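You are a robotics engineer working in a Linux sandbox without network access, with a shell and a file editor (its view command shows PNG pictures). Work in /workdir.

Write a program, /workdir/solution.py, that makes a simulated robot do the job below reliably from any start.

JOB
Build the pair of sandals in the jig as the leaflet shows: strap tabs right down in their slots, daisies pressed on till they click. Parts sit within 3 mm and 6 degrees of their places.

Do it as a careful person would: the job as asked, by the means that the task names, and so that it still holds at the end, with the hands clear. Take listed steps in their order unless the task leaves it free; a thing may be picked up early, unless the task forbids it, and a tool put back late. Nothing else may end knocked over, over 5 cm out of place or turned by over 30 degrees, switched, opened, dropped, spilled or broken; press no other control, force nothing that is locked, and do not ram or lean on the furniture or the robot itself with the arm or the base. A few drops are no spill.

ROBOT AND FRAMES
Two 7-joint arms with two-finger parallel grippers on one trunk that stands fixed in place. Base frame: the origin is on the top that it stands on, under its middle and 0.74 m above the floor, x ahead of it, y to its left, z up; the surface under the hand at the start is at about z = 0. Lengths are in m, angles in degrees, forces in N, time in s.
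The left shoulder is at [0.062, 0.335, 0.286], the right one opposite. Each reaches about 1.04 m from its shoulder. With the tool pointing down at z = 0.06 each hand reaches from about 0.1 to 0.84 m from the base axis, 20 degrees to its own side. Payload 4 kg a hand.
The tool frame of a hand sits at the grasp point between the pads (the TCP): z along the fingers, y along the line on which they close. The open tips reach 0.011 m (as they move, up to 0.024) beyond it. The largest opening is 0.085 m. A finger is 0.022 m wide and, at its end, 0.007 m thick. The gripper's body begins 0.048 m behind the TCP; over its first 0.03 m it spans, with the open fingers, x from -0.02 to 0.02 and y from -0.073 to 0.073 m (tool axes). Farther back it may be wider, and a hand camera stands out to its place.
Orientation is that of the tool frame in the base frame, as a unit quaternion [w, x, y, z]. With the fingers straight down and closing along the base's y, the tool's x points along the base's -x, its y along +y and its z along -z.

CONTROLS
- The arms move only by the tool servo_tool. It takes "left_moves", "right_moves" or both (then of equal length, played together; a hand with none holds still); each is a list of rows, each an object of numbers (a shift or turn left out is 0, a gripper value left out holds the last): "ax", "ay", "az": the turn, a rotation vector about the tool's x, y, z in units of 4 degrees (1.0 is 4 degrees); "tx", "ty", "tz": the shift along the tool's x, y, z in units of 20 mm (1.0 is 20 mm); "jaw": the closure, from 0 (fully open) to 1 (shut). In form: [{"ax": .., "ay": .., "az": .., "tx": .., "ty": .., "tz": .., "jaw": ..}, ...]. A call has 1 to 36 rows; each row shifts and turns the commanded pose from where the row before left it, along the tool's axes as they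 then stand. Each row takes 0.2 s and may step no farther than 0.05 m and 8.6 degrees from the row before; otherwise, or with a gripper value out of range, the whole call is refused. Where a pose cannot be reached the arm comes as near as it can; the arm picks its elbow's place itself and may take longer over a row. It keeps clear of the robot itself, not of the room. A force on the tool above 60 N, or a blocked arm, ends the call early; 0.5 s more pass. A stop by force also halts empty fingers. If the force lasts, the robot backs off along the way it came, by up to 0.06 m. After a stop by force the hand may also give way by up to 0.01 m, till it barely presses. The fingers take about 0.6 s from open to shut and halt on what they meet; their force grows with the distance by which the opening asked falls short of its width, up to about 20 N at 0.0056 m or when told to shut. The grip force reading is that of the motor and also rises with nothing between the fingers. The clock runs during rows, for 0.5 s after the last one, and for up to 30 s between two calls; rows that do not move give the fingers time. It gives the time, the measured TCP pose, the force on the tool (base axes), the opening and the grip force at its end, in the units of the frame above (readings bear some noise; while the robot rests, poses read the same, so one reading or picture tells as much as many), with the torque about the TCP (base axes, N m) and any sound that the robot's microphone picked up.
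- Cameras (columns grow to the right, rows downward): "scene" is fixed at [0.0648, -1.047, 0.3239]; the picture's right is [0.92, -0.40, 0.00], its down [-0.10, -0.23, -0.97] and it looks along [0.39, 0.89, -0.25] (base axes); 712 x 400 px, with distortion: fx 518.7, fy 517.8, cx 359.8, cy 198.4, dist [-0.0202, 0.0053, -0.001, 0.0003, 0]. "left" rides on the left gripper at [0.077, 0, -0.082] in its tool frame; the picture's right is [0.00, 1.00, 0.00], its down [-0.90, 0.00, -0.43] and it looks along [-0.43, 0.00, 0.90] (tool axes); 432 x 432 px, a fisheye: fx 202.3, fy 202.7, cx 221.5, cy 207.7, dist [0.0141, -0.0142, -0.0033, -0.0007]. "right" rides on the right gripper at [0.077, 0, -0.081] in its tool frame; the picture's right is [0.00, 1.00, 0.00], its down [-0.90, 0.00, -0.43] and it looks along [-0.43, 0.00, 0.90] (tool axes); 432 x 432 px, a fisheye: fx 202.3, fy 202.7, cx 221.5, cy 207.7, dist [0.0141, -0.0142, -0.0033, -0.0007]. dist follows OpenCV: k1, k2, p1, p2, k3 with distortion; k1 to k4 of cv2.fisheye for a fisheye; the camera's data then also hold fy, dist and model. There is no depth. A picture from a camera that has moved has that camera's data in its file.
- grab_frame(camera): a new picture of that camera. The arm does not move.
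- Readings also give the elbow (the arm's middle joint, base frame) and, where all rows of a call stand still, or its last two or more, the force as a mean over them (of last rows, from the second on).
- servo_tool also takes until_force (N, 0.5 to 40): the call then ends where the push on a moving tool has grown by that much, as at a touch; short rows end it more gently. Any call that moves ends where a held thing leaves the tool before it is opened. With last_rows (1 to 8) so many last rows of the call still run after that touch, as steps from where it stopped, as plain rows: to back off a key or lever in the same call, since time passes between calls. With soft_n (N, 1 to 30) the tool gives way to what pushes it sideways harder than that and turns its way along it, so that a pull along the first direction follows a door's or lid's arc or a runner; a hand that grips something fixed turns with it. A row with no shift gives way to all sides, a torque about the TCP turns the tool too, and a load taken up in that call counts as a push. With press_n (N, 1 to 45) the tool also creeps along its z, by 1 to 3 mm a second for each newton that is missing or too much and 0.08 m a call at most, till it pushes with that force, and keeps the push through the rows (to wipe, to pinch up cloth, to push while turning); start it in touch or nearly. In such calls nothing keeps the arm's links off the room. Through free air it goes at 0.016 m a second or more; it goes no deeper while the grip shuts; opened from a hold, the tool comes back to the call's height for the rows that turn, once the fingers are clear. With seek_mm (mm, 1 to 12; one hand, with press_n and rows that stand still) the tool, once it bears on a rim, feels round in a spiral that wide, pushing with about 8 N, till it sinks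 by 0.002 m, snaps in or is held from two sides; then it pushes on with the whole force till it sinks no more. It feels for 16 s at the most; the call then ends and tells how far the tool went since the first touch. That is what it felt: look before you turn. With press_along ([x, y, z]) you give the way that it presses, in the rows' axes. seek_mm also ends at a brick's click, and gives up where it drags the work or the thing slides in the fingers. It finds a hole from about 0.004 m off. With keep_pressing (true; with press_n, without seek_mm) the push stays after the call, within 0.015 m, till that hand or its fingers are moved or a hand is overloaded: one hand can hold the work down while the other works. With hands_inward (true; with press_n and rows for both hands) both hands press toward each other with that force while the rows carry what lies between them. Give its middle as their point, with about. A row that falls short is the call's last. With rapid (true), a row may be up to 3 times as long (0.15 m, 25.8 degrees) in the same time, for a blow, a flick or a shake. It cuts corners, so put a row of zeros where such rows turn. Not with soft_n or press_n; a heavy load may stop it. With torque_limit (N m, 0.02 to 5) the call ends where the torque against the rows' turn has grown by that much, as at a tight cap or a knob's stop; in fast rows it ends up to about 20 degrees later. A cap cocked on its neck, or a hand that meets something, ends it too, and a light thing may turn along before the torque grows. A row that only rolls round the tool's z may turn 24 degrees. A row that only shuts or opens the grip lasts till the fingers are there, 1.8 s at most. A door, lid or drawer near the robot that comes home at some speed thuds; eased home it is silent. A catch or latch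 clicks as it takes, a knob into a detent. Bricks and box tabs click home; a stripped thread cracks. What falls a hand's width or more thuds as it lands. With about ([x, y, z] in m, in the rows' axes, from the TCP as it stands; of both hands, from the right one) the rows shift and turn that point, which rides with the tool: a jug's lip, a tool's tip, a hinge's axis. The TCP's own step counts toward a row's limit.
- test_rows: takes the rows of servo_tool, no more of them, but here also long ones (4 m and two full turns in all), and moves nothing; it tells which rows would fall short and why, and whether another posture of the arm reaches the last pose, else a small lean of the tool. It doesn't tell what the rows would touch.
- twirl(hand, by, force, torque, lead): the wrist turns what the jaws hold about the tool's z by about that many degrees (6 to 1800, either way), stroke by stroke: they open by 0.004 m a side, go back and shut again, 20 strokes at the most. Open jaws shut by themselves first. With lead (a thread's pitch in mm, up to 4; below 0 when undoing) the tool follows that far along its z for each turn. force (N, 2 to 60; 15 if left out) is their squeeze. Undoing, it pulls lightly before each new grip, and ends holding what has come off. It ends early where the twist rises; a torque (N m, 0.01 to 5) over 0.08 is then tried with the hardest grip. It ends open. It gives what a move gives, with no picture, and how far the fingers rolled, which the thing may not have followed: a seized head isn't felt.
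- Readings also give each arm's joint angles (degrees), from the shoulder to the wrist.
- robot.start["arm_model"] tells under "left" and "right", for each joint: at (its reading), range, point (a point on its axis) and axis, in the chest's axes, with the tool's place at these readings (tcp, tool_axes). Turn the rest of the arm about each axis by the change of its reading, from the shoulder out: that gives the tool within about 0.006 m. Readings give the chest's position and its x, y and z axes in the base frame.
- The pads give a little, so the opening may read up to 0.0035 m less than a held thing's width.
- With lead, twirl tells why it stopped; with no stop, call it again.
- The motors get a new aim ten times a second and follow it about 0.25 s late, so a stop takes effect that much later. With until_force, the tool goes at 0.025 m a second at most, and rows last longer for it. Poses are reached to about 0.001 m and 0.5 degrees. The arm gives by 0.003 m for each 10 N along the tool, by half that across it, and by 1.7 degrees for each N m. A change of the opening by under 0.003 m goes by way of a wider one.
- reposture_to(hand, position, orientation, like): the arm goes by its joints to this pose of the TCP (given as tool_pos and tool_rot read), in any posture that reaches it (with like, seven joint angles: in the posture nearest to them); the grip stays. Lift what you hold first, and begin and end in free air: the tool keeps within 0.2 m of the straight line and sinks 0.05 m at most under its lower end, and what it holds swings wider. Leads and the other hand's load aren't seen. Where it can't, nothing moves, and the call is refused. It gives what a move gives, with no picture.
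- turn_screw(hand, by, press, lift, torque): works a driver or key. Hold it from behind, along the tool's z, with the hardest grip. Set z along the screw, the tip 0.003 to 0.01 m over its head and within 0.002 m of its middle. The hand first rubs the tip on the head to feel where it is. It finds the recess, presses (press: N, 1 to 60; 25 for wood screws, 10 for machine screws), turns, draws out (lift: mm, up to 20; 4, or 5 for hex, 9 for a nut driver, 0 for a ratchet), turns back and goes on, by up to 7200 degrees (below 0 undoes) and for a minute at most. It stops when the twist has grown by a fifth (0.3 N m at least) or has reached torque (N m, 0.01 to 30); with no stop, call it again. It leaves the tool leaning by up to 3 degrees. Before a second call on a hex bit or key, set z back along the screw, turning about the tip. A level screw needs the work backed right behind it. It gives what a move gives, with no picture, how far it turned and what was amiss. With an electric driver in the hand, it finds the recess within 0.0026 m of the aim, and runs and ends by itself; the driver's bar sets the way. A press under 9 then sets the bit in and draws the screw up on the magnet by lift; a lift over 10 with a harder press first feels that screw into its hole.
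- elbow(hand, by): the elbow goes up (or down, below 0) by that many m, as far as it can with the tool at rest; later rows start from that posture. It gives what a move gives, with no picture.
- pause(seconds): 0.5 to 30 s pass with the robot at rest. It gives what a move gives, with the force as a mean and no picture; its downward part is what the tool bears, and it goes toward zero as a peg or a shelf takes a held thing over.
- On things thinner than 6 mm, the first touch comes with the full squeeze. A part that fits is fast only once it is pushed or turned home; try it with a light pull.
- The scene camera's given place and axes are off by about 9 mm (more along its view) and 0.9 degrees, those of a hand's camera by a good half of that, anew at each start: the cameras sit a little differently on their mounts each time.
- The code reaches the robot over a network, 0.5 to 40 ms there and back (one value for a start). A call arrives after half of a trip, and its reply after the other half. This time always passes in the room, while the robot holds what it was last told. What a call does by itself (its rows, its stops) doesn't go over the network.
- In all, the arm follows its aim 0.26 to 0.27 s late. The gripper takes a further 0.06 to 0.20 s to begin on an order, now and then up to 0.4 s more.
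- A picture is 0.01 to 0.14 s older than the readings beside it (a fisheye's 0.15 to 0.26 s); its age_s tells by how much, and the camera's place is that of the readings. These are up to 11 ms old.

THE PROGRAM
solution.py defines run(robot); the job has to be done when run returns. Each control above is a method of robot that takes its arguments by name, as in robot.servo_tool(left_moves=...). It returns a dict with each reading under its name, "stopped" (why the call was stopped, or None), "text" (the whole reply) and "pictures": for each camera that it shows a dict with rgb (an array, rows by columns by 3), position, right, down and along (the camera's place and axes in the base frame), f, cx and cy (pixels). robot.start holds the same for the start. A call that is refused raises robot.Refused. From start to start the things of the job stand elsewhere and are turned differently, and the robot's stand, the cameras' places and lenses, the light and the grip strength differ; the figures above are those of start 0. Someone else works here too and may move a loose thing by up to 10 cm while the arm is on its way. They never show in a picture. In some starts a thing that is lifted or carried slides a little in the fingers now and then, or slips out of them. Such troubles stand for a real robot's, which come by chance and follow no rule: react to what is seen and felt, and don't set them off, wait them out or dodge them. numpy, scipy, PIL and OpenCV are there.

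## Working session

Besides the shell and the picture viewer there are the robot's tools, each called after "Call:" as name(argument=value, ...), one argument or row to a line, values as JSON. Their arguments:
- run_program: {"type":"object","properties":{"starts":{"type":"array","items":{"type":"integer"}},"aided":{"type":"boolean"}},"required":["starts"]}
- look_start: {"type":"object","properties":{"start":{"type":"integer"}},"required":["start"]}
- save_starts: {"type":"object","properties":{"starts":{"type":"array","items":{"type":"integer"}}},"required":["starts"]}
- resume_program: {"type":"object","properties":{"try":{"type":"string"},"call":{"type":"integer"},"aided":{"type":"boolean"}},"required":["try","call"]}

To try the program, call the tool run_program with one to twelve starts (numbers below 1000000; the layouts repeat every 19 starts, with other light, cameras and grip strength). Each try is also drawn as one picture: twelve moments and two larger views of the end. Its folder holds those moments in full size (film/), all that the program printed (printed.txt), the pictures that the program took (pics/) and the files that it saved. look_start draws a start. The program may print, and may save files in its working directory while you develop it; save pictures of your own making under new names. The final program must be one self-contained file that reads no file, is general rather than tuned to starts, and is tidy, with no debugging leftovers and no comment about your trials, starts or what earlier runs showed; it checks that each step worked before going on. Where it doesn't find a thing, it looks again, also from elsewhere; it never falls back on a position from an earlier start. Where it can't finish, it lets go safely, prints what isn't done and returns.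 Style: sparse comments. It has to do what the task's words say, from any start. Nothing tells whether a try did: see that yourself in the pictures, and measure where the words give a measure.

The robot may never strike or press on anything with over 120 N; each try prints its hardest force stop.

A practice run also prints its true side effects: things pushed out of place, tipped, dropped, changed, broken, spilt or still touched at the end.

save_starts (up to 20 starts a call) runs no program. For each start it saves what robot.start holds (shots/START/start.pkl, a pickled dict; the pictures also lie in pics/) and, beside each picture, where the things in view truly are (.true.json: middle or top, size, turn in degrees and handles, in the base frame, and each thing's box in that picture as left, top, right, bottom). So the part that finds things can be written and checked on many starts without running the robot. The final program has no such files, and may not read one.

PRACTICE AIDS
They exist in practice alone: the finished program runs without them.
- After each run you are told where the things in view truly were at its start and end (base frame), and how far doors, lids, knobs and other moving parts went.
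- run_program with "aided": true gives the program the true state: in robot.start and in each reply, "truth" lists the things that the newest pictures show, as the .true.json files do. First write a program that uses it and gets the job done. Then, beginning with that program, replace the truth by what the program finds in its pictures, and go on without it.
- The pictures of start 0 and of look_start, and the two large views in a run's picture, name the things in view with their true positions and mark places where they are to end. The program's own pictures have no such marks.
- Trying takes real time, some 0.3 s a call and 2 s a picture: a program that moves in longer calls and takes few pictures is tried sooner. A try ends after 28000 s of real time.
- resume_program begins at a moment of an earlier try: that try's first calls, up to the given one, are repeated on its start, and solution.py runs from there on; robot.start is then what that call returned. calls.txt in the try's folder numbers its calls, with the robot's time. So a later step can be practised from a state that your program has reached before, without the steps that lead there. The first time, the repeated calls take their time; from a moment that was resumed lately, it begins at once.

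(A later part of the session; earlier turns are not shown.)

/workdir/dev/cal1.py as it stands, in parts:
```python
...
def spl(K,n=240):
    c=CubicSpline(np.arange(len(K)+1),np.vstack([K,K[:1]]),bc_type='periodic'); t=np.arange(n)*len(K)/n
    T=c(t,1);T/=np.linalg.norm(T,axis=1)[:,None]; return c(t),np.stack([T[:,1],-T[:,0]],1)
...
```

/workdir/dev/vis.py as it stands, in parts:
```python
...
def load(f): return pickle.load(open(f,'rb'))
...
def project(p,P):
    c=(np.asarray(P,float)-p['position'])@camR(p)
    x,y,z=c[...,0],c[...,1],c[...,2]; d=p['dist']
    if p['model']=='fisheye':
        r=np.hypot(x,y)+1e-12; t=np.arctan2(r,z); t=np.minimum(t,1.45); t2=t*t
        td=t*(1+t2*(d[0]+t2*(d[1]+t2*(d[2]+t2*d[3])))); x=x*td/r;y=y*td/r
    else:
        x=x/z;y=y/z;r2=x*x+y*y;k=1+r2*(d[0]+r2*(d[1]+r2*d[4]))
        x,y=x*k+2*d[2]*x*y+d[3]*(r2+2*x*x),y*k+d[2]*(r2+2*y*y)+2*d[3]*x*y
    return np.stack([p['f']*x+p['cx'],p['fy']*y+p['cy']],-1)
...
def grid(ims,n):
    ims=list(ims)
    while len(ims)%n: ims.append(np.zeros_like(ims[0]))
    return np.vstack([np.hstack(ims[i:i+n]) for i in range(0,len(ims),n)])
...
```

View /workdir/v/a.png

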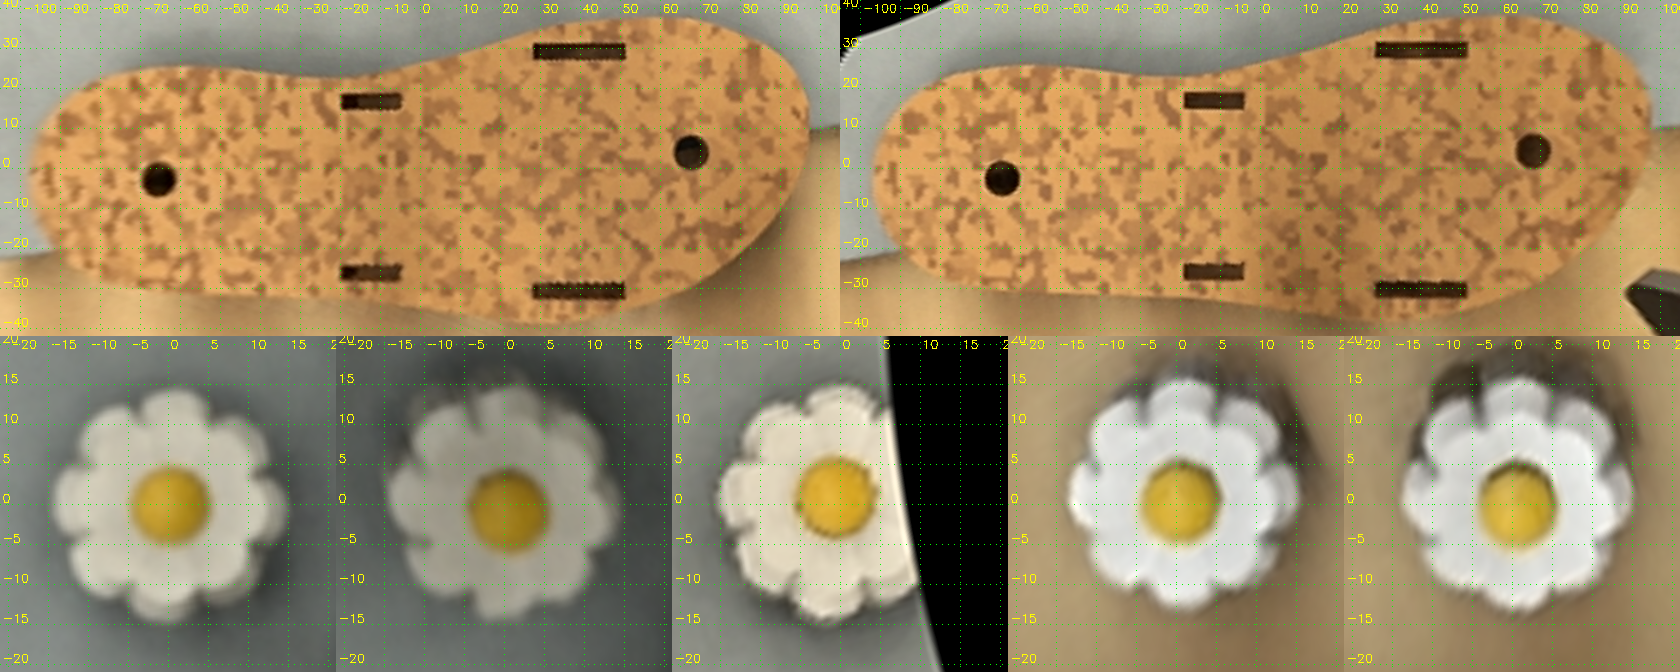

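```bash
cd /workdir; mkdir -p src; cat > src/10_geom.py <<'E'
"""Builds the pair of sandals in the jig, in the order of the leaflet."""
from functools import lru_cache
from itertools import product

import cv2
import numpy as np
from scipy import ndimage
from scipy.interpolate import CubicSpline
from scipy.optimize import least_squares
from scipy.spatial import cKDTree
from scipy.spatial.transform import Rotation

MM = 1e-3
DEG = np.pi / 180
UP = np.array([0.0, 0.0, 1.0])
SIDES = {"left": 1, "right": -1}


# ---------------------------------------------------------------- poses

def unit(v):
    return v / (np.linalg.norm(v, axis=-1, keepdims=True) + 1e-12)


def make_pose(rotation, position):
    pose = np.eye(4)
    pose[:3, :3], pose[:3, 3] = rotation, position
    return pose


def shift(x=0.0, y=0.0, z=0.0):
    return make_pose(np.eye(3), (x, y, z))


def turn(axis, degrees):
    i, j = {"x": (1, 2), "y": (2, 0), "z": (0, 1)}[axis]
    c, s = np.cos(degrees * DEG), np.sin(degrees * DEG)
    pose = np.eye(4)
    pose[i, i], pose[i, j], pose[j, i], pose[j, j] = c, -s, s, c
    return pose


def inverse(pose):
    return make_pose(pose[:3, :3].T, -pose[:3, 3] @ pose[:3, :3])


def transform(pose, points):
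    return np.asarray(points, float) @ pose[:3, :3].T + pose[:3, 3]


def rotation_matrix(vector):
    return cv2.Rodrigues(np.array(vector, float))[0]


def rotation_vector(matrix):
    return Rotation.from_matrix(matrix).as_rotvec()


def nudged(pose, change):
    """The pose shifted by change[:3] and turned in place by change[3:6], in base axes."""
    return make_pose(rotation_matrix(change[3:6]) @ pose[:3, :3], pose[:3, 3] + change[:3])


def difference(pose, origin):
    return np.r_[pose[:3, 3] - origin[:3, 3], rotation_vector(pose[:3, :3] @ origin[:3, :3].T)]


def apart(a, b):
    """Distance and angle in degrees between two poses."""
    change = difference(a, b)
    return np.linalg.norm(change[:3]), np.linalg.norm(change[3:]) / DEG


def wrap(degrees):
    return (degrees + 180) % 360 - 180


def heading(pose):
    return np.arctan2(pose[1, 0] - pose[0, 1], pose[0, 0] + pose[1, 1]) / DEG


def lean(pose):
    return np.arccos(np.clip(pose[2, 2], -1, 1)) / DEG


def levelled(pose, height=None):
    x, y, z = pose[:3, 3]
    return shift(x, y, z if height is None else height) @ turn("z", heading(pose))


# ---------------------------------------------------------------- shapes

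def rectangle(x0, x1, y0, y1):
    return np.array([(x0, y0), (x1, y0), (x1, y1), (x0, y1)], float)


def circle(x, y, radius, corners=16):
    angles = np.arange(corners) * 2 * np.pi / corners
    return np.c_[x + radius * np.cos(angles), y + radius * np.sin(angles)]


def anticlockwise(outline):
    outline = np.asarray(outline, float)
    return outline if cv2.contourArea(outline.astype(np.float32), True) > 0 else outline[::-1]


def along_outline(outline, spacing):
    """Evenly spaced points on a closed outline, and their outward normals."""
    sides = np.roll(outline, -1, 0) - outline
    lengths = np.linalg.norm(sides, axis=1)
    ends = np.cumsum(lengths)
    count = max(4, round(ends[-1] / spacing))
    way = (np.arange(count) + 0.5) * ends[-1] / count
    i = np.searchsorted(ends, way)
    points = outline[i] + sides[i] * (1 - (ends[i] - way) / lengths[i])[:, None]
    return points, unit(sides[i])[:, ::-1] * (1, -1)


def at_height(points, height):
    return np.c_[points, np.broadcast_to(height, len(points))]


class Prism:
    """An outline (mm) drawn out from low to high; axes names its two directions and the third."""

    def __init__(self, outline, low, high, axes="xyz"):
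        self.outline, self.low, self.high = anticlockwise(outline) * MM, low * MM, high * MM
        self.order = ["xyz".index(axis) for axis in axes]
        self.back = np.argsort(self.order)
        self.sides = np.roll(self.outline, -1, 0) - self.outline
        self.least = np.r_[self.outline.min(0), self.low]
        self.most = np.r_[self.outline.max(0), self.high]

    def encloses(self, points):
        offset = points[:, None] - self.outline
        spans = (offset[..., 1] >= 0) != (offset[..., 1] >= self.sides[:, 1])
        cross = offset[..., 0] * self.sides[:, 1] - offset[..., 1] * self.sides[:, 0]
        return (spans & (cross * self.sides[:, 1] < 0)).sum(1) % 2 == 1

    def distance(self, points, within):
        """Signed distances; those above `within` are only lower bounds."""
        points = points[:, self.order]
        beyond = np.maximum(self.least - points, points - self.most)
        result = np.linalg.norm(np.maximum(beyond, 0), axis=1)
        near = result <= within
        if near.any():
            flat = points[near, :2]
            offset = flat[:, None] - self.outline
            share = np.clip((offset * self.sides).sum(2) / (self.sides ** 2).sum(1), 0, 1)
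            gap = np.sqrt(((offset - share[..., None] * self.sides) ** 2).sum(2).min(1))
            both = np.c_[np.where(self.encloses(flat), -gap, gap), beyond[near, 2]]
            result[near] = np.linalg.norm(np.maximum(both, 0), axis=1) + np.minimum(both.max(1), 0)
        return result

    def blocks(self, eye, targets):
        """Which of the sight lines from the eye to the targets pass through the prism."""
        eye = eye[self.order]
        ways = targets[:, self.order] - eye + 1e-12
        a, b = (self.least - eye) / ways, (self.most - eye) / ways
        enter, leave = np.minimum(a, b).max(1).clip(0), np.maximum(a, b).min(1).clip(None, 1)
        hit = enter < leave
        if hit.any():
            start = eye[:2] + ways[hit, :2] * enter[hit, None]
            run = ways[hit, :2] * (leave - enter)[hit, None]
            offset = self.outline - start[:, None]
            det = run[:, :1] * self.sides[:, 1] - run[:, 1:] * self.sides[:, 0] + 1e-18
            t = (offset[..., 0] * self.sides[:, 1] - offset[..., 1] * self.sides[:, 0]) / det
            s = (offset[..., 0] * run[:, 1:] - offset[..., 1] * run[:, :1]) / det
            hit[hit] = ((t >= 0) & (t <= 1) & (s >= 0) & (s <= 1)).any(1) | self.encloses(start)
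        return hit

    def skin(self, spacing):
        """Points all over the surface."""
        ring = along_outline(self.outline, spacing)[0]
        if len(self.outline) <= 8:
            ring = np.vstack([ring, self.outline])
        xs, ys, zs = (np.linspace(a, b, int(np.ceil((b - a) / spacing)) + 1)
                      for a, b in zip(self.least, self.most))
        mesh = np.array(list(product(xs[1:-1], ys[1:-1]))).reshape(-1, 2)
        mesh = mesh[self.encloses(mesh)]
        layers = [at_height(ring, z) for z in zs] + [at_height(mesh, z) for z in zs[[0, -1]]]
        return np.vstack(layers)[:, self.back]

    def edges(self, spacing):
        """Rows of point, tangent and the normals of the two faces that meet there."""
        rows = [rim_edges(self.outline, self.high, spacing),
                rim_edges(self.outline, self.low, spacing, facing=-1)]
        normals = at_height(unit(self.sides)[:, ::-1] * (1, -1), 0)
        upright = np.tile(UP, (len(normals), 1))
        for z in np.arange(self.low + spacing / 2, self.high, spacing):
            rows.append(np.stack(
                [at_height(self.outline, z), upright, normals, np.roll(normals, 1, 0)], 1))
        return np.vstack(rows)[..., self.back]


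def rim_edges(outline, height, spacing, facing=1, outward=1):
    points, normals = along_outline(anticlockwise(outline), spacing)
    normals = at_height(normals * outward, 0)
    faces = np.tile(UP * facing, (len(points), 1))
    return np.stack([at_height(points, height), np.cross(faces, normals), faces, normals], 1)


def box(x0, x1, y0, y1, z0, z1):
    return Prism(rectangle(x0, x1, y0, y1), z0, z1)


class Edges:
    """Edges to look for: a "silhouette", the "rim" of a top face, or the rim of a dark "hole"."""

    def __init__(self, style, material, rows):
        self.style, self.material, self.rows = style, material, np.vstack(rows)


def silhouette(material, prisms, spacing):
    return Edges("silhouette", material, [prism.edges(spacing * MM) for prism in prisms])


def rims(material, outlines, height, spacing, style="rim"):
    outward = -1 if style == "hole" else 1
    return Edges(style, material, [
        rim_edges(outline * MM, height * MM, spacing * MM, outward=outward) for outline in outlines])


class Shape:
    """A rigid body; x points to the toe and z up, from the underside, as it sits in the sandal."""

    def __init__(self, prisms, edges=(), spacing=6):
        self.prisms, self.edges = prisms, edges
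        self.skin = np.vstack([prism.skin(spacing * MM) for prism in prisms])
        self.least, self.most = self.skin.min(0), self.skin.max(0)
        self.middle = (self.least + self.most) / 2
        self.radius = np.linalg.norm(self.skin - self.middle, axis=1).max()

    def blocks(self, eye, targets):
        return np.any([prism.blocks(eye, targets) for prism in self.prisms], 0)


# Measures of the kit in mm; the right foot mirrors the left.
FOOT = [
    (97.6, -12.5), (95.8, -0.8), (90.2, 10.1), (82.1, 18.9), (72.5, 26.7), (60.7, 32.1),
    (51.6, 35.0), (39.3, 37.9), (26.0, 38.2), (15.4, 36.8), (4.3, 35.3), (-7.5, 33.6),
    (-18.3, 32.4), (-29.1, 32.2), (-40.7, 31.7), (-51.7, 31.5), (-63.2, 30.6), (-75.4, 29.2),
    (-87.2, 24.0), (-95.5, 13.9), (-97.5, 1.5), (-94.7, -9.9), (-87.3, -18.5), (-77.7, -23.3),
    (-66.9, -24.9), (-55.7, -26.1), (-44.5, -25.1), (-33.3, -23.8), (-21.9, -23.1), (-10.5, -24.4),
    (0.5, -26.9), (11.6, -29.6), (22.3, -33.0), (33.2, -36.2), (44.3, -37.7), (55.5, -38.3),
    (66.6, -38.1), (77.2, -35.6), (87.3, -31.1), (94.8, -23.4)]
FOOT_APART = 55.45
PINS = [(-102.6, 56.3), (102.6, 44.7), (-68.7, 91), (-68.7, 25.6), (58.3, 94.3), (65, 12.4)]
PEGS = [(66.5, -4.4), (-66.5, 2.7)]
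THICKNESS = {"board": 9.2, "jig": 12, "sole": 7, "cork": 16, "footbed": 9}
TAB_LENGTH = 14
STUD_FOOT, STUD_TOP = 45.7, 51
STRAPS = {
    "toe strap": dict(place=(39.5, 0.2), width=28, tab=22, arch=[
        (30, 14), (30.5, 21), (29.8, 28), (26.5, 34.5), (19.5, 39.8), (10, 42.7), (0, 43.5)]),
    "instep strap": dict(place=(-12.5, 4.6), width=20, tab=14, arch=[
        (21.4, 14), (23.0, 24), (24.7, 35), (24.3, 45), (20.5, 53), (11.5, 58.8), (0, 60.4)]),
}


def foot_outline(side):
    knots = np.array(FOOT + FOOT[:1])
    spline = CubicSpline(np.arange(len(knots)), knots, bc_type="periodic")
    return spline(np.arange(0, len(FOOT), 0.5)) * (1, side)


def board_shape():
    plate = rectangle(-162.5, 162.5, -450, 450)
    holders = [box(117.5, 152.5, y - 42, y + 42, 0, 25) for y in (-340, -220, 220, 340)]
    return Shape([Prism(plate, 0, THICKNESS["board"])] + holders,
                 [rims("board", [plate], THICKNESS["board"], 10)], spacing=40)


def leaflet_shape():
    base = box(-96.5, 96.5, -210, 210, 0, 2)
    sheet = Prism([(-96.5, 0), (-93, 0), (47.5, 264), (44.5, 265)], -210, 210, "xzy")
    prop = Prism([(-93, 0), (96.5, 0), (47.5, 264)], -130, 130, "xzy")
    return Shape([base, sheet, prop], [silhouette("paper", [base, sheet], 8)], spacing=40)


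def jig_shape():
    top = THICKNESS["jig"]
    plate = rectangle(-118, 112, -115, 115)
    pins = [Prism(circle(x, y * side, 4, 10), top, top + 8) for x, y in PINS for side in (1, -1)]
    prints = [foot_outline(side) + (0, side * FOOT_APART) for side in (1, -1)]
    return Shape([Prism(plate, 0, top)] + pins, [rims("blue", prints, top, 2.5)], spacing=20)


def layer_shape(kind, side):
    top = THICKNESS[kind]
    body = Prism(foot_outline(side), 0, top)
    if kind == "sole":
        pegs = [Prism(circle(x, y * side, 4, 10), top, 28) for x, y in PEGS]
        return Shape([body] + pegs, [silhouette(kind, [body], 2.5)], spacing=9)
    holes = [circle(x, y * side, 4.4) for x, y in PEGS] if kind == "cork" else []
    for strap, leg in product(STRAPS.values(), (1, -1)):
        x, y = strap["place"][0], side * strap["place"][1] + leg * strap["arch"][0][0]
        half = strap["tab"] / 2 + 0.5
        holes.append(rectangle(x - half, x + half, y - 2, y + 2))
    edges = [rims(kind, [foot_outline(side)], top, 3), rims(kind, holes, top, 1.5, "hole")]
    return Shape([body], edges, spacing=9)


def strap_shape(kind):
    strap = STRAPS[kind]
    half = np.array(strap["arch"])
    knots = np.vstack([half, half[-2::-1] * (-1, 1)])
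    way = np.r_[0, np.cumsum(np.linalg.norm(np.diff(knots, axis=0), axis=1))]
    spline, steps = CubicSpline(way, knots), np.linspace(0, way[-1], 33)
    across = 1.5 * unit(spline(steps, 1))[:, ::-1] * (1, -1)
    band = np.vstack([spline(steps) + across, (spline(steps) - across)[::-1]])
    prisms = [Prism(band, -strap["width"] / 2, strap["width"] / 2, "yzx")]
    tab = np.array([(-1.5, TAB_LENGTH), (-1.5, 2), (-0.5, 0), (0.5, 0), (1.5, 2), (1.5, TAB_LENGTH)])
    for leg in (1, -1):
        prisms.append(Prism(tab + (leg * half[0, 0], 0), -strap["tab"] / 2, strap["tab"] / 2, "yzx"))
    edges = [silhouette("strap", prisms, 1.5)]
    if kind == "toe strap":
        prisms += [Prism(circle(0, 0, 8), STUD_FOOT - 2, STUD_FOOT),
                   Prism(circle(0, 0, 2.3, 10), STUD_FOOT, STUD_TOP)]
    return Shape(prisms, edges, spacing=5)


def daisy_shape():
    angles = np.arange(48) * 7.5 * DEG
    off_petal = (angles + 22.5 * DEG) % (45 * DEG) - 22.5 * DEG
    radii = 9.6 * np.cos(off_petal) + np.sqrt(4.6 ** 2 - (9.6 * np.sin(off_petal)) ** 2)
    petals = np.c_[radii * np.cos(angles), radii * np.sin(angles)]
    edges = [rims("petal", [petals], 6.5, 1.5), rims("yolk", [circle(0, 0, 5, 32)], 8.8, 0.8)]
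    return Shape([Prism(petals, 0, 7), Prism(circle(0, 0, 4), 7, 8.7)], edges, spacing=4)


@lru_cache(maxsize=None)
def shape_of(kind, side=0):
    if kind in STRAPS:
        return strap_shape(kind)
    if side:
        return layer_shape(kind, side)
    return {"board": board_shape, "leaflet": leaflet_shape, "jig": jig_shape,
            "daisy": daisy_shape}[kind]()


def tip_reach(opening):
    """How far the finger tips stand beyond the TCP."""
    return np.sqrt(0.0575 ** 2 - (opening / 2 - 0.0055) ** 2) - 0.0332


@lru_cache(maxsize=None)
def hand_shape(opening_mm):
    """Fingers, palm and camera in the tool frame."""
    y, z = opening_mm / 2, tip_reach(opening_mm * MM) / MM
    knuckle = (np.interp(opening_mm, (0, 42, 85), (64, 70, 72)), -64 - opening_mm / 3.4)
    pad = [(y, z), (y + 7, z), (y + 7, z - 5), (y + 13, z - 7), (y + 14, z - 38), (y, z - 38)]
    link = [(y + 1, z - 37), (y + 31, z - 42), knuckle, (knuckle[0] - 8, knuckle[1] - 6), (8, -84)]
    prisms = [Prism(np.array(outline) * (side, 1), -half, half, "yzx")
              for outline, half in ((pad, 11), (link, 19.5)) for side in (1, -1)]
    palm = [(-25, -48), (25, -48), (43, -80), (43, -100), (-43, -100), (-43, -80)]
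    return Shape(prisms + [Prism(palm, -22, 22, "yzx"), box(-57, 34, -20, 20, -122, -80)], spacing=8)


class Thing:
    def __init__(self, kind, pose, side=0):
        self.kind, self.pose, self.side = kind, pose, side
        self.shape = shape_of(kind, side)
        self.fitted = False

    @property
    def middle(self):
        return transform(self.pose, self.shape.middle)

    def blocks(self, eye, targets):
        local = inverse(self.pose)
        return self.shape.blocks(transform(local, eye), transform(local, targets))

    def gap(self, points, radii, within):
        """The least distance from the given balls to this thing, or `within` if that is less."""
        local = transform(inverse(self.pose), points)
        near = np.maximum(self.shape.least - local, local - self.shape.most).max(1) < radii + within
        if not near.any():
            return within
        local, radii = local[near], radii[near]
        return min(within, *((prism.distance(local, radii + within) - radii).min()
                             for prism in self.shape.prisms))
E
cat > src/20_vision.py <<'E'


# ---------------------------------------------------------------- pictures

# Ranges of redness, yellowness and lightness (logarithmic; see Shot.tones).
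MATERIALS = {
    "blue": ((-0.3, 0.12), (-0.8, -0.16), (-1.2, 0.5)),
    "board": ((-0.1, 0.1), (-0.14, 0.13), (-0.45, 0.25)),
    "plate": ((-0.1, 0.12), (-0.14, 0.1), (0.1, 2)),
    "paper": ((-0.1, 0.12), (-0.1, 0.2), (-0.8, 2)),
    "wood": ((-0.1, 0.15), (0.23, 0.9), (-0.9, 0.5)),
    "sole": ((-0.06, 0.2), (-0.12, 0.2), (-4, -0.35)),
    "cork": ((-0.04, 0.22), (0.26, 1.0), (-0.8, 0.5)),
    "footbed": ((-0.1, 0.12), (-0.02, 0.24), (0.08, 2)),
    "strap": ((0.25, 4), (-0.5, 0.6), (-4, 2)),
    "petal": ((-0.1, 0.14), (-0.12, 0.2), (0.05, 2)),
    "yolk": ((-1.5, -0.07), (0.36, 4), (-0.7, 2)),
}
SOFTNESS = np.array([0.05, 0.06, 0.25])
CAMERA = make_pose(np.array([[0, -0.9027, -0.4303], [1, 0, 0], [0, -0.4303, 0.9027]]),
                   (0.077, 0, -0.0815))


def likeness(tones, material):
    low, high = np.transpose(MATERIALS[material])
    inside = np.minimum(tones - low, high - tones) / SOFTNESS
    return np.clip(0.5 + inside, 0, 1).prod(-1)


def sample(image, pixels, interpolation=cv2.INTER_LINEAR):
    return cv2.remap(image, np.ascontiguousarray(pixels, np.float32), None, interpolation)


def reported_pose(picture):
    axes = np.transpose([picture["right"], picture["down"], picture["along"]])
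    return make_pose(Rotation.from_matrix(axes).as_matrix(), picture["position"])


class Mount:
    """A hand camera's stated pose in the tool frame, and how far it really sits from that."""

    def __init__(self, picture, tool_position):
        axes = Rotation.from_matrix(CAMERA[:3, :3]).as_matrix()
        camera = reported_pose(picture)
        self.stated = make_pose(axes, (camera[:3, 3] - tool_position) @ camera[:3, :3] @ axes.T)
        self.error = np.eye(4)


class Shot:
    """A picture from a hand's fisheye camera."""

    def __init__(self, picture, mount, opening):
        self.rgb = np.asarray(picture["rgb"], np.float32)
        self.focal = np.array([picture["f"], picture["fy"]])
        self.centre = np.array([picture["cx"], picture["cy"]])
        self.bend = np.r_[picture["dist"][::-1], 1]
        self.mount, self.reported = mount, reported_pose(picture)
        self.tool = self.reported @ inverse(mount.stated)
        self.hand = hand_shape(int(np.clip(round(opening / MM), 0, 85)))
        x, y = self.centre.astype(int)
        self.level = np.log(np.median(self.rgb[y - 140:y + 20, x - 150:x + 150, 1]) + 6)

    @property
    def pose(self):
        return self.reported @ self.mount.error

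    @property
    def eye(self):
        return self.pose[:3, 3]

    def project(self, points, pose=None):
        local = transform(inverse(self.pose if pose is None else pose), points)
        off_axis = np.linalg.norm(local[..., :2], axis=-1) + 1e-12
        angle = np.minimum(np.arctan2(off_axis, local[..., 2]), 1.3)
        scale = angle * np.polyval(self.bend, angle ** 2) / off_axis
        return local[..., :2] * scale[..., None] * self.focal + self.centre

    def rays(self, pixels):
        flat = (pixels - self.centre) / self.focal
        bent = angle = np.linalg.norm(flat, axis=-1, keepdims=True) + 1e-12
        for _ in range(5):
            angle = bent / np.polyval(self.bend, np.minimum(angle, 1.3) ** 2)
        local = np.concatenate([flat / bent * np.sin(angle), np.cos(angle)], -1)
        return local @ self.pose[:3, :3].T

    def tones(self, rgb):
        red, green, blue = np.moveaxis(np.log(np.maximum(rgb, 0) + 6), -1, 0)
        return np.stack([red - green + 0.65 * (blue - green) + 0.04, green - blue,
                         green - self.level], -1)

    def shows(self, points, things=()):
        """Which points are in the picture and hidden neither by the hand nor by the things."""
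        pixels = self.project(points)
        seen = np.linalg.norm((pixels - self.centre) / self.focal, axis=1) < 1.04
        seen &= ((pixels > 4) & (pixels < np.array(self.rgb.shape[1::-1]) - 5)).all(1)
        local = inverse(self.tool)
        seen[seen] = ~self.hand.blocks(transform(local, self.eye), transform(local, points[seen]))
        for thing in things:
            ends = points[seen] + 3 * MM * unit(self.eye - points[seen])
            seen[seen] = ~thing.blocks(self.eye, ends)
        return seen


# ---------------------------------------------------------------- fitting shapes to edges

def visible_edges(shot, shape, edges, pose, others):
    """The edge points that this picture should show, their pixels and outward normals."""
    eye = transform(inverse(pose), shot.eye)
    sight = unit(eye - edges.rows[:, 0])
    first, second = (sight * edges.rows[:, 2]).sum(1), (sight * edges.rows[:, 3]).sum(1)
    keep = first * second < 0 if edges.style == "silhouette" else first > 0.25
    points, tangents, face, flank = np.moveaxis(edges.rows[keep], 1, 0)
    outward = unit(np.cross(tangents, sight[keep]))
    guide = face + flank if edges.style == "silhouette" else flank
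    outward *= np.sign((outward * guide).sum(1))[:, None]
    pixel = np.linalg.norm(eye - points, axis=1, keepdims=True) / shot.focal[0]
    keep = np.ones(len(points), bool)
    for margin in (-3, 3):
        way = outward if edges.style == "silhouette" else flank
        keep[keep] = shot.shows(transform(pose, (points + margin * pixel * way)[keep]), others)
    if edges.style == "silhouette":
        for margin in (0.3, 2.5):
            beside = (points + margin * pixel * outward)[keep]
            keep[keep] = ~shape.blocks(eye, eye + 4 * (beside - eye))
    points, tangents, outward = points[keep], tangents[keep], outward[keep]
    pixels = shot.project(transform(pose, points))
    normals = unit(shot.project(transform(pose, points + 1e-4 * tangents)) - pixels)[:, ::-1] * (1, -1)
    beside = shot.project(transform(pose, points + 1e-4 * outward)) - pixels
    return points, pixels, normals * np.sign((normals * beside).sum(1))[:, None]


def find_edges(shot, edges, pixels, normals, reach):
    """Offsets along the normals to the most fitting step in the picture, and which are sound."""
    steps = np.arange(-reach - 3, reach + 3.01, 0.5)
    rgb = sample(shot.rgb, pixels[:, None] + normals[:, None] * steps[:, None], cv2.INTER_CUBIC)
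    tones = shot.tones(ndimage.gaussian_filter1d(rgb, 0.8, axis=1))
    alike = likeness(tones, edges.material)
    inner, outer = np.roll(alike, 3, 1), np.roll(alike, -4, 1)
    slope = np.gradient(tones, 0.5, axis=1)
    if edges.style == "hole":
        strength = -slope[..., 2] * 0.5
    elif edges.material == "strap":
        strength = -slope[..., 0] * 2
    elif edges.material == "yolk":
        strength = -slope[..., 1]
    elif edges.material in ("sole", "blue"):
        strength = slope[..., 2] + np.abs(slope[..., 1])
    else:
        strength = np.linalg.norm(slope * (2, 1.5, 1), axis=2)
    strength = np.maximum(strength, 0)
    score = strength / (strength + 0.12) * (0.1 + 0.9 * inner) * (1 - 0.6 * outer)
    score *= 1 - 0.4 * (steps / (reach + 1)) ** 2
    peak = (strength >= np.roll(strength, 1, 1)) & (strength >= np.roll(strength, -1, 1))
    score *= peak & (np.abs(steps) <= reach)
    rows, best = np.arange(len(pixels)), score.argmax(1).clip(6, len(steps) - 7)

    # Blur mixes light, not pixel values, so the exact place is taken in linear light.
    light = (np.maximum(rgb, 0) / 255) ** 2.2
    contrast = light[rows, best + 4] - light[rows, best - 4]
    rise = ndimage.gaussian_filter1d((light * contrast[:, None]).sum(2), 1.3, axis=1, order=1)
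    top = best - 2 + rise[rows[:, None], best[:, None] + np.arange(-2, 3)].argmax(1)
    a, b, c = rise[rows, top - 1], rise[rows, top], rise[rows, top + 1]
    fraction = np.clip(0.5 * (a - c) / np.minimum(a - 2 * b + c, -1e-12), -0.5, 0.5)
    return steps[top] + 0.5 * fraction, score[rows, best] > 0.12


def match_edges(shot, shape, pose, reach, others=()):
    """Model points with the pixels and normals of their edges, and how many were looked for."""
    matches, expected = [np.zeros((0, 7))], 0
    for edges in shape.edges:
        points, pixels, normals = visible_edges(shot, shape, edges, pose, others)
        if len(points):
            offsets, sound = find_edges(shot, edges, pixels, normals, reach)
            matches.append(np.c_[points, pixels + normals * offsets[:, None], normals][sound])
            expected += len(points)
    return np.vstack(matches), expected


def misses(shot, matches, pose, camera=None):
    pixels = shot.project(transform(pose, matches[:, :3]), camera)
    return ((pixels - matches[:, 3:5]) * matches[:, 5:]).sum(1)


def leeway(across, up, tilt, yaw):
    """How far a pose may plausibly be off, from mm and degrees."""
    return np.array([across * MM, across * MM, up * MM, tilt * DEG, tilt * DEG, yaw * DEG])


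LOOSE = leeway(30, 10, 15, 30)
LYING = leeway(30, 0.02, 0.01, 30)


class Fit:
    """Draws a shape onto its edges in the pictures; quality is the share of them that agree."""

    def __init__(self, shape, shots, guess, spread=LOOSE, reaches=(6, 3, 2), others=()):
        self.pose, self.quality, self.count = guess, 0.0, 0
        change = np.zeros(6)
        for reach in reaches:
            found = [match_edges(shot, shape, self.pose, reach, others) for shot in shots]

            def errors(change):
                pose = nudged(guess, change)
                return np.concatenate([misses(shot, matches, pose)
                                       for shot, (matches, _) in zip(shots, found)])

            for scale in (0.6, 0.4, 0.25, 0.2):
                miss = errors(change)
                slope = np.transpose([errors(change + 1e-5 * d) - miss for d in np.eye(6)]) / 1e-5
                weighted = slope.T / (1 + (miss / (scale * reach)) ** 2) / reach ** 2
                change -= np.linalg.solve(weighted @ slope + np.diag(spread ** -2),
                                          weighted @ miss + change * spread ** -2)
            self.pose = nudged(guess, change)
        self.count = sum(expected for _, expected in found)
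        self.quality = np.exp(-errors(change) ** 2).sum() / max(self.count, 30)


def calibrate(mount, shots, jig):
    """Finds how the camera sits on the hand from several views of the jig's footprints."""
    shape, values = shape_of("jig"), np.zeros(10)
    spread = np.r_[leeway(8, 8, 1, 1), 0.05, 0.05, 0.3 * MM, 0.5]

    def poses(values):
        return nudged(np.eye(4), values), nudged(jig, np.r_[values[6:9], 0, 0, values[9]])

    def errors(values):
        error, pose = poses(values)
        return np.concatenate([misses(shot, matches, pose, shot.reported @ error)
                               for shot, (matches, _) in zip(shots, found)] + [values / spread])

    for reach in (24, 12, 5, 2.5, 2):
        found = [match_edges(shot, shape, poses(values)[1], reach) for shot in shots]
        values = least_squares(errors, values, loss="cauchy", f_scale=reach / 6, x_scale=MM).x
        mount.error = poses(values)[0]
    quality = np.exp(-errors(values) ** 2).sum() / max(sum(n for _, n in found), 300)
    return poses(values)[1], quality
E
cat > build.sh <<'E'
#!/bin/bash
cd /workdir; cat src/*.py > dev/lib.py
if [ -n "$1" ]; then cat src/*.py "$@" > solution.py; else cp dev/lib.py solution.py; fi
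E
chmod +x build.sh; ./build.sh
cat > dev/tv.py <<'E'
import sys,pickle,time,glob;sys.path.insert(0,'/workdir/dev')
from lib import *
import lib
from vis import load,grid
np.set_printoptions(precision=2,suppress=True,linewidth=170)
def mounts(start): return {h:Mount(start['pictures'][h],np.array(start[h+'_tool_pos'])) for h in SIDES}
def show(T): return '[%.1f %.1f %.1f] yaw %.1f lean %.1f'%(*T[:3,3]*1000,heading(T),lean(T))
def overlay(shot,shape,pose,k=3,size=None,others=(),reach=2):
    im=cv2.resize(shot.rgb[...,::-1].astype(np.uint8),None,fx=k,fy=k,interpolation=cv2.INTER_CUBIC)
    for e in shape.edges:
        P,px,n=visible_edges(shot,shape,e,pose,others)
        if not len(P): continue
        off,ok=find_edges(shot,e,px,n,reach)
        for p,o,g in zip(px,off,ok):
            cv2.circle(im,tuple(int(round(v*8)) for v in (p+0.5)*k-0.5),6,(0,255,0) if g and abs(o)<0.7 else (0,255,255) if g else (255,0,0),-1,cv2.LINE_AA,3)
    if size:
        c=shot.project(transform(pose,shape.middle))*k; im=cv2.getRectSubPix(im,size,tuple(float(round(v)) for v in c))
    return im
def closeups():
    S={}
    for run,st,n,x0 in (('004_start0',0,8,[0.289,-0.11]),('005_start4',4,4,[0.339,-0.01])):
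        M=mounts(load(f'/workdir/shots/{st}/start.pkl'))
        for f in glob.glob(f'/workdir/runs/{run}/*.pkl'):
            p=load(f); S[st,f.split('/')[-1][:-4]]=Shot(p,M[p['hand']],p['width'])
        for h in SIDES:
            T,q=calibrate(M[h],[S[st,f'jig_{h}{i}'] for i in range(n)],shift(*x0,0.0092))
            print(h,show(T),'%.2f'%q,difference(M[h].error,np.eye(4))*1000,M[h].stated[:3,3]*1000)
    return S
E
cat > /tmp/a.py <<'E'
import sys;sys.path.insert(0,'dev')
from tv import *
t=time.time();S=closeups();print(time.time()-t)
cases=[('sole',-1,0,['rsole0','rsole1','rsole2'],shift(.294,-.294,.009)),
('sole',-1,0,['rsole4','rsole5','rsole6'],shift(.264,-.29,.009)@turn('z',5)),
('cork',-1,0,['rcork4','rcork0','rcork1','rcork2','rcork5','rcork6'],shift(.303,-.553,.009)@turn('z',-9)),
('footbed',1,0,['lbed4','lbed0','lbed1','lbed2','lbed5','lbed6'],shift(.28,.338,.009)@turn('z',-1)),
('instep strap',0,0,['lying2','lying0','lying1','lying3'],shift(.525,-.489,.01)@turn('z',20)@turn('y',90)@shift(z=-.031)),
('toe strap',0,0,['toe2','toe0','toe1','toe3','toe4','toe5'],shift(.521,.297,0)@turn('z',-15)),
('toe strap',0,4,['lying2','lying0','lying1','lying3'],shift(.66,.342,.014)@turn('z',199)@turn('y',90)@shift(z=-.0255)),
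('daisy',0,0,['daisy1','daisy0','jig_right6','jig_right3'],shift(.447,-.056,.009)@turn('z',-4))]
ims=[]
for kind,side,st,names,T in cases:
    sh=shape_of(kind,side); shots=[S[st,n] for n in names]; t=time.time(); f=Fit(sh,shots,T)
    print(kind,show(f.pose),'q %.2f'%f.quality,f.count,'%.2fs'%(time.time()-t))
    for s in shots:
        g=Fit(sh,[s],f.pose,reaches=(3,2)); print('    ',difference(g.pose,f.pose)*[1e3,1e3,1e3,57,57,57],'%.2f'%g.quality)
    ims.append(overlay(shots[0],sh,f.pose,{'sole':1.6,'cork':1.6,'footbed':1.6,'daisy':6}.get(kind,3.4),(440,400)))
cv2.imwrite('v/a.png',grid(ims,4))
E
python3 /tmp/a.py
```

```text
left [289.4 -110.2 9.2] yaw -0.0 lean 0.0 0.95 [-2.16  1.47 -3.35 -8.96  5.71  3.92] [ 76.72  -0.25 -81.48]
right [288.7 -109.6 9.3] yaw 0.1 lean 0.0 0.94 [-4.8   5.26 -6.63  9.89 -2.4   3.58] [ 76.88   0.07 -81.82]
left [339.5 -9.7 8.9] yaw 0.0 lean 0.0 0.95 [ 1.81  2.47 -7.47  2.46 10.45  1.81] [ 76.45  -0.02 -81.16]
right [338.5 -9.5 9.3] yaw 0.1 lean 0.0 0.93 [-0.4   0.74  7.53  2.16  7.15  0.74] [ 77.53   0.12 -81.97]
1.3768997192382812
sole [293.9 -294.1 9.8] yaw 0.0 lean 0.1 q 0.93 540 0.04s
     [-0.06  0.21  0.21  0.4  -0.03 -0.07] 0.96
     [ 0.04 -0.22 -0.1   0.9   0.21  0.03] 0.97
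     [ 0.01  0.03 -0.09  0.68 -0.12 -0.01] 0.96
sole [263.9 -290.2 10.3] yaw 5.3 lean 0.0 q 0.93 562 0.04s
     [ 0.16 -0.24 -0.27  0.16  0.21 -0.01] 0.93
     [-0.32  0.03 -0.3   0.18  0.1  -0.06] 0.94
     [ 0.19  0.24 -0.18 -0.18  0.11  0.16] 0.97
cork [303.4 -553.1 9.2] yaw -9.2 lean 0.0 q 0.74 1812 0.10s
     [ 0.15 -0.16 -0.05  0.22  0.23 -0.12] 0.78
     [-0.58  0.01 -1.16 -0.28  0.1   0.04] 0.83
     [-0.6  -0.27 -0.46 -0.34  0.18  0.07] 0.77
     [ 0.56  0.   -0.4   0.19  0.13  0.09] 0.77
     [-0.58  0.2  -0.51 -0.11 -0.15 -0.06] 0.79
     [ 0.    0.56 -0.5   0.16  0.02 -0.02] 0.84
footbed [280.5 338.1 9.0] yaw -1.4 lean 0.1 q 0.91 1623 0.09s
     [-0.13 -0.27 -0.13 -0.04  0.14 -0.15] 0.95
     [-0.04  0.21 -0.64 -0.15  0.14 -0.11] 0.95
     [-0.01  0.02 -0.29 -0.26  0.12  0.02] 0.92
     [ 0.13 -0.11  0.05  0.09  0.04 -0.02] 0.91
     [-0.19  0.18 -0.19 -0.02 -0.   -0.1 ] 0.95
     [ 0.06 -0.06  0.02 -0.17  0.18  0.17] 0.94
instep strap [494.7 -499.0 9.3] yaw 20.3 lean 88.9 q 0.54 923 0.06s
     [ 0.27 -0.58 -2.21 -0.03 -2.2   0.45] 0.54
     [ 0.86  0.27 -3.16  0.31 -5.82  0.  ] 0.54
     [-0.04  0.15 -0.92 -0.04 -0.93 -0.33] 0.58
     [-0.06  1.89 -2.78  1.82  0.16  0.08] 0.73
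toe strap [521.5 296.9 -0.0] yaw -15.3 lean 0.7 q 0.67 1029 0.09s
     [-1.11 -0.16 -1.29 -0.72 -0.44  0.95] 0.70
     [ 0.12  0.28 -0.98 -0.08 -0.89 -0.05] 0.69
     [ 0.18 -0.33 -0.09 -0.66 -1.06 -0.01] 0.80
     [-0.31 -0.74 -0.02 -0.87  0.61  0.1 ] 0.89
     [ 0.57 -0.45 -1.19 -0.88 -0.84 -0.17] 0.87
     [-0.31 -0.43 -0.55 -0.25  2.93 -0.26] 0.76
toe strap [685.2 350.6 13.7] yaw -160.9 lean 91.1 q 0.67 960 0.07s
     [ 0.3  -0.19 -0.02 -0.31 -1.28  0.05] 0.72
     [-0.2   0.28 -1.31 -0.77  2.51 -0.1 ] 0.76
     [ 0.13  0.01  0.04  0.45 -0.19 -0.13] 0.77
     [-0.16 -0.05 -0.24 -0.1   0.14  0.11] 0.62
daisy [447.0 -56.2 9.9] yaw -4.9 lean 1.7 q 0.70 290 0.04s
     [-0.3   0.35  0.63 -1.5   1.91  0.49] 0.80
     [-0.48  0.56  1.11  5.66  4.37  1.26] 0.77
     [-1.06  0.24  2.4   3.85  0.1   1.13] 0.90
     [-1.75 -0.58  1.54 -0.64  0.95  0.72] 0.73
```

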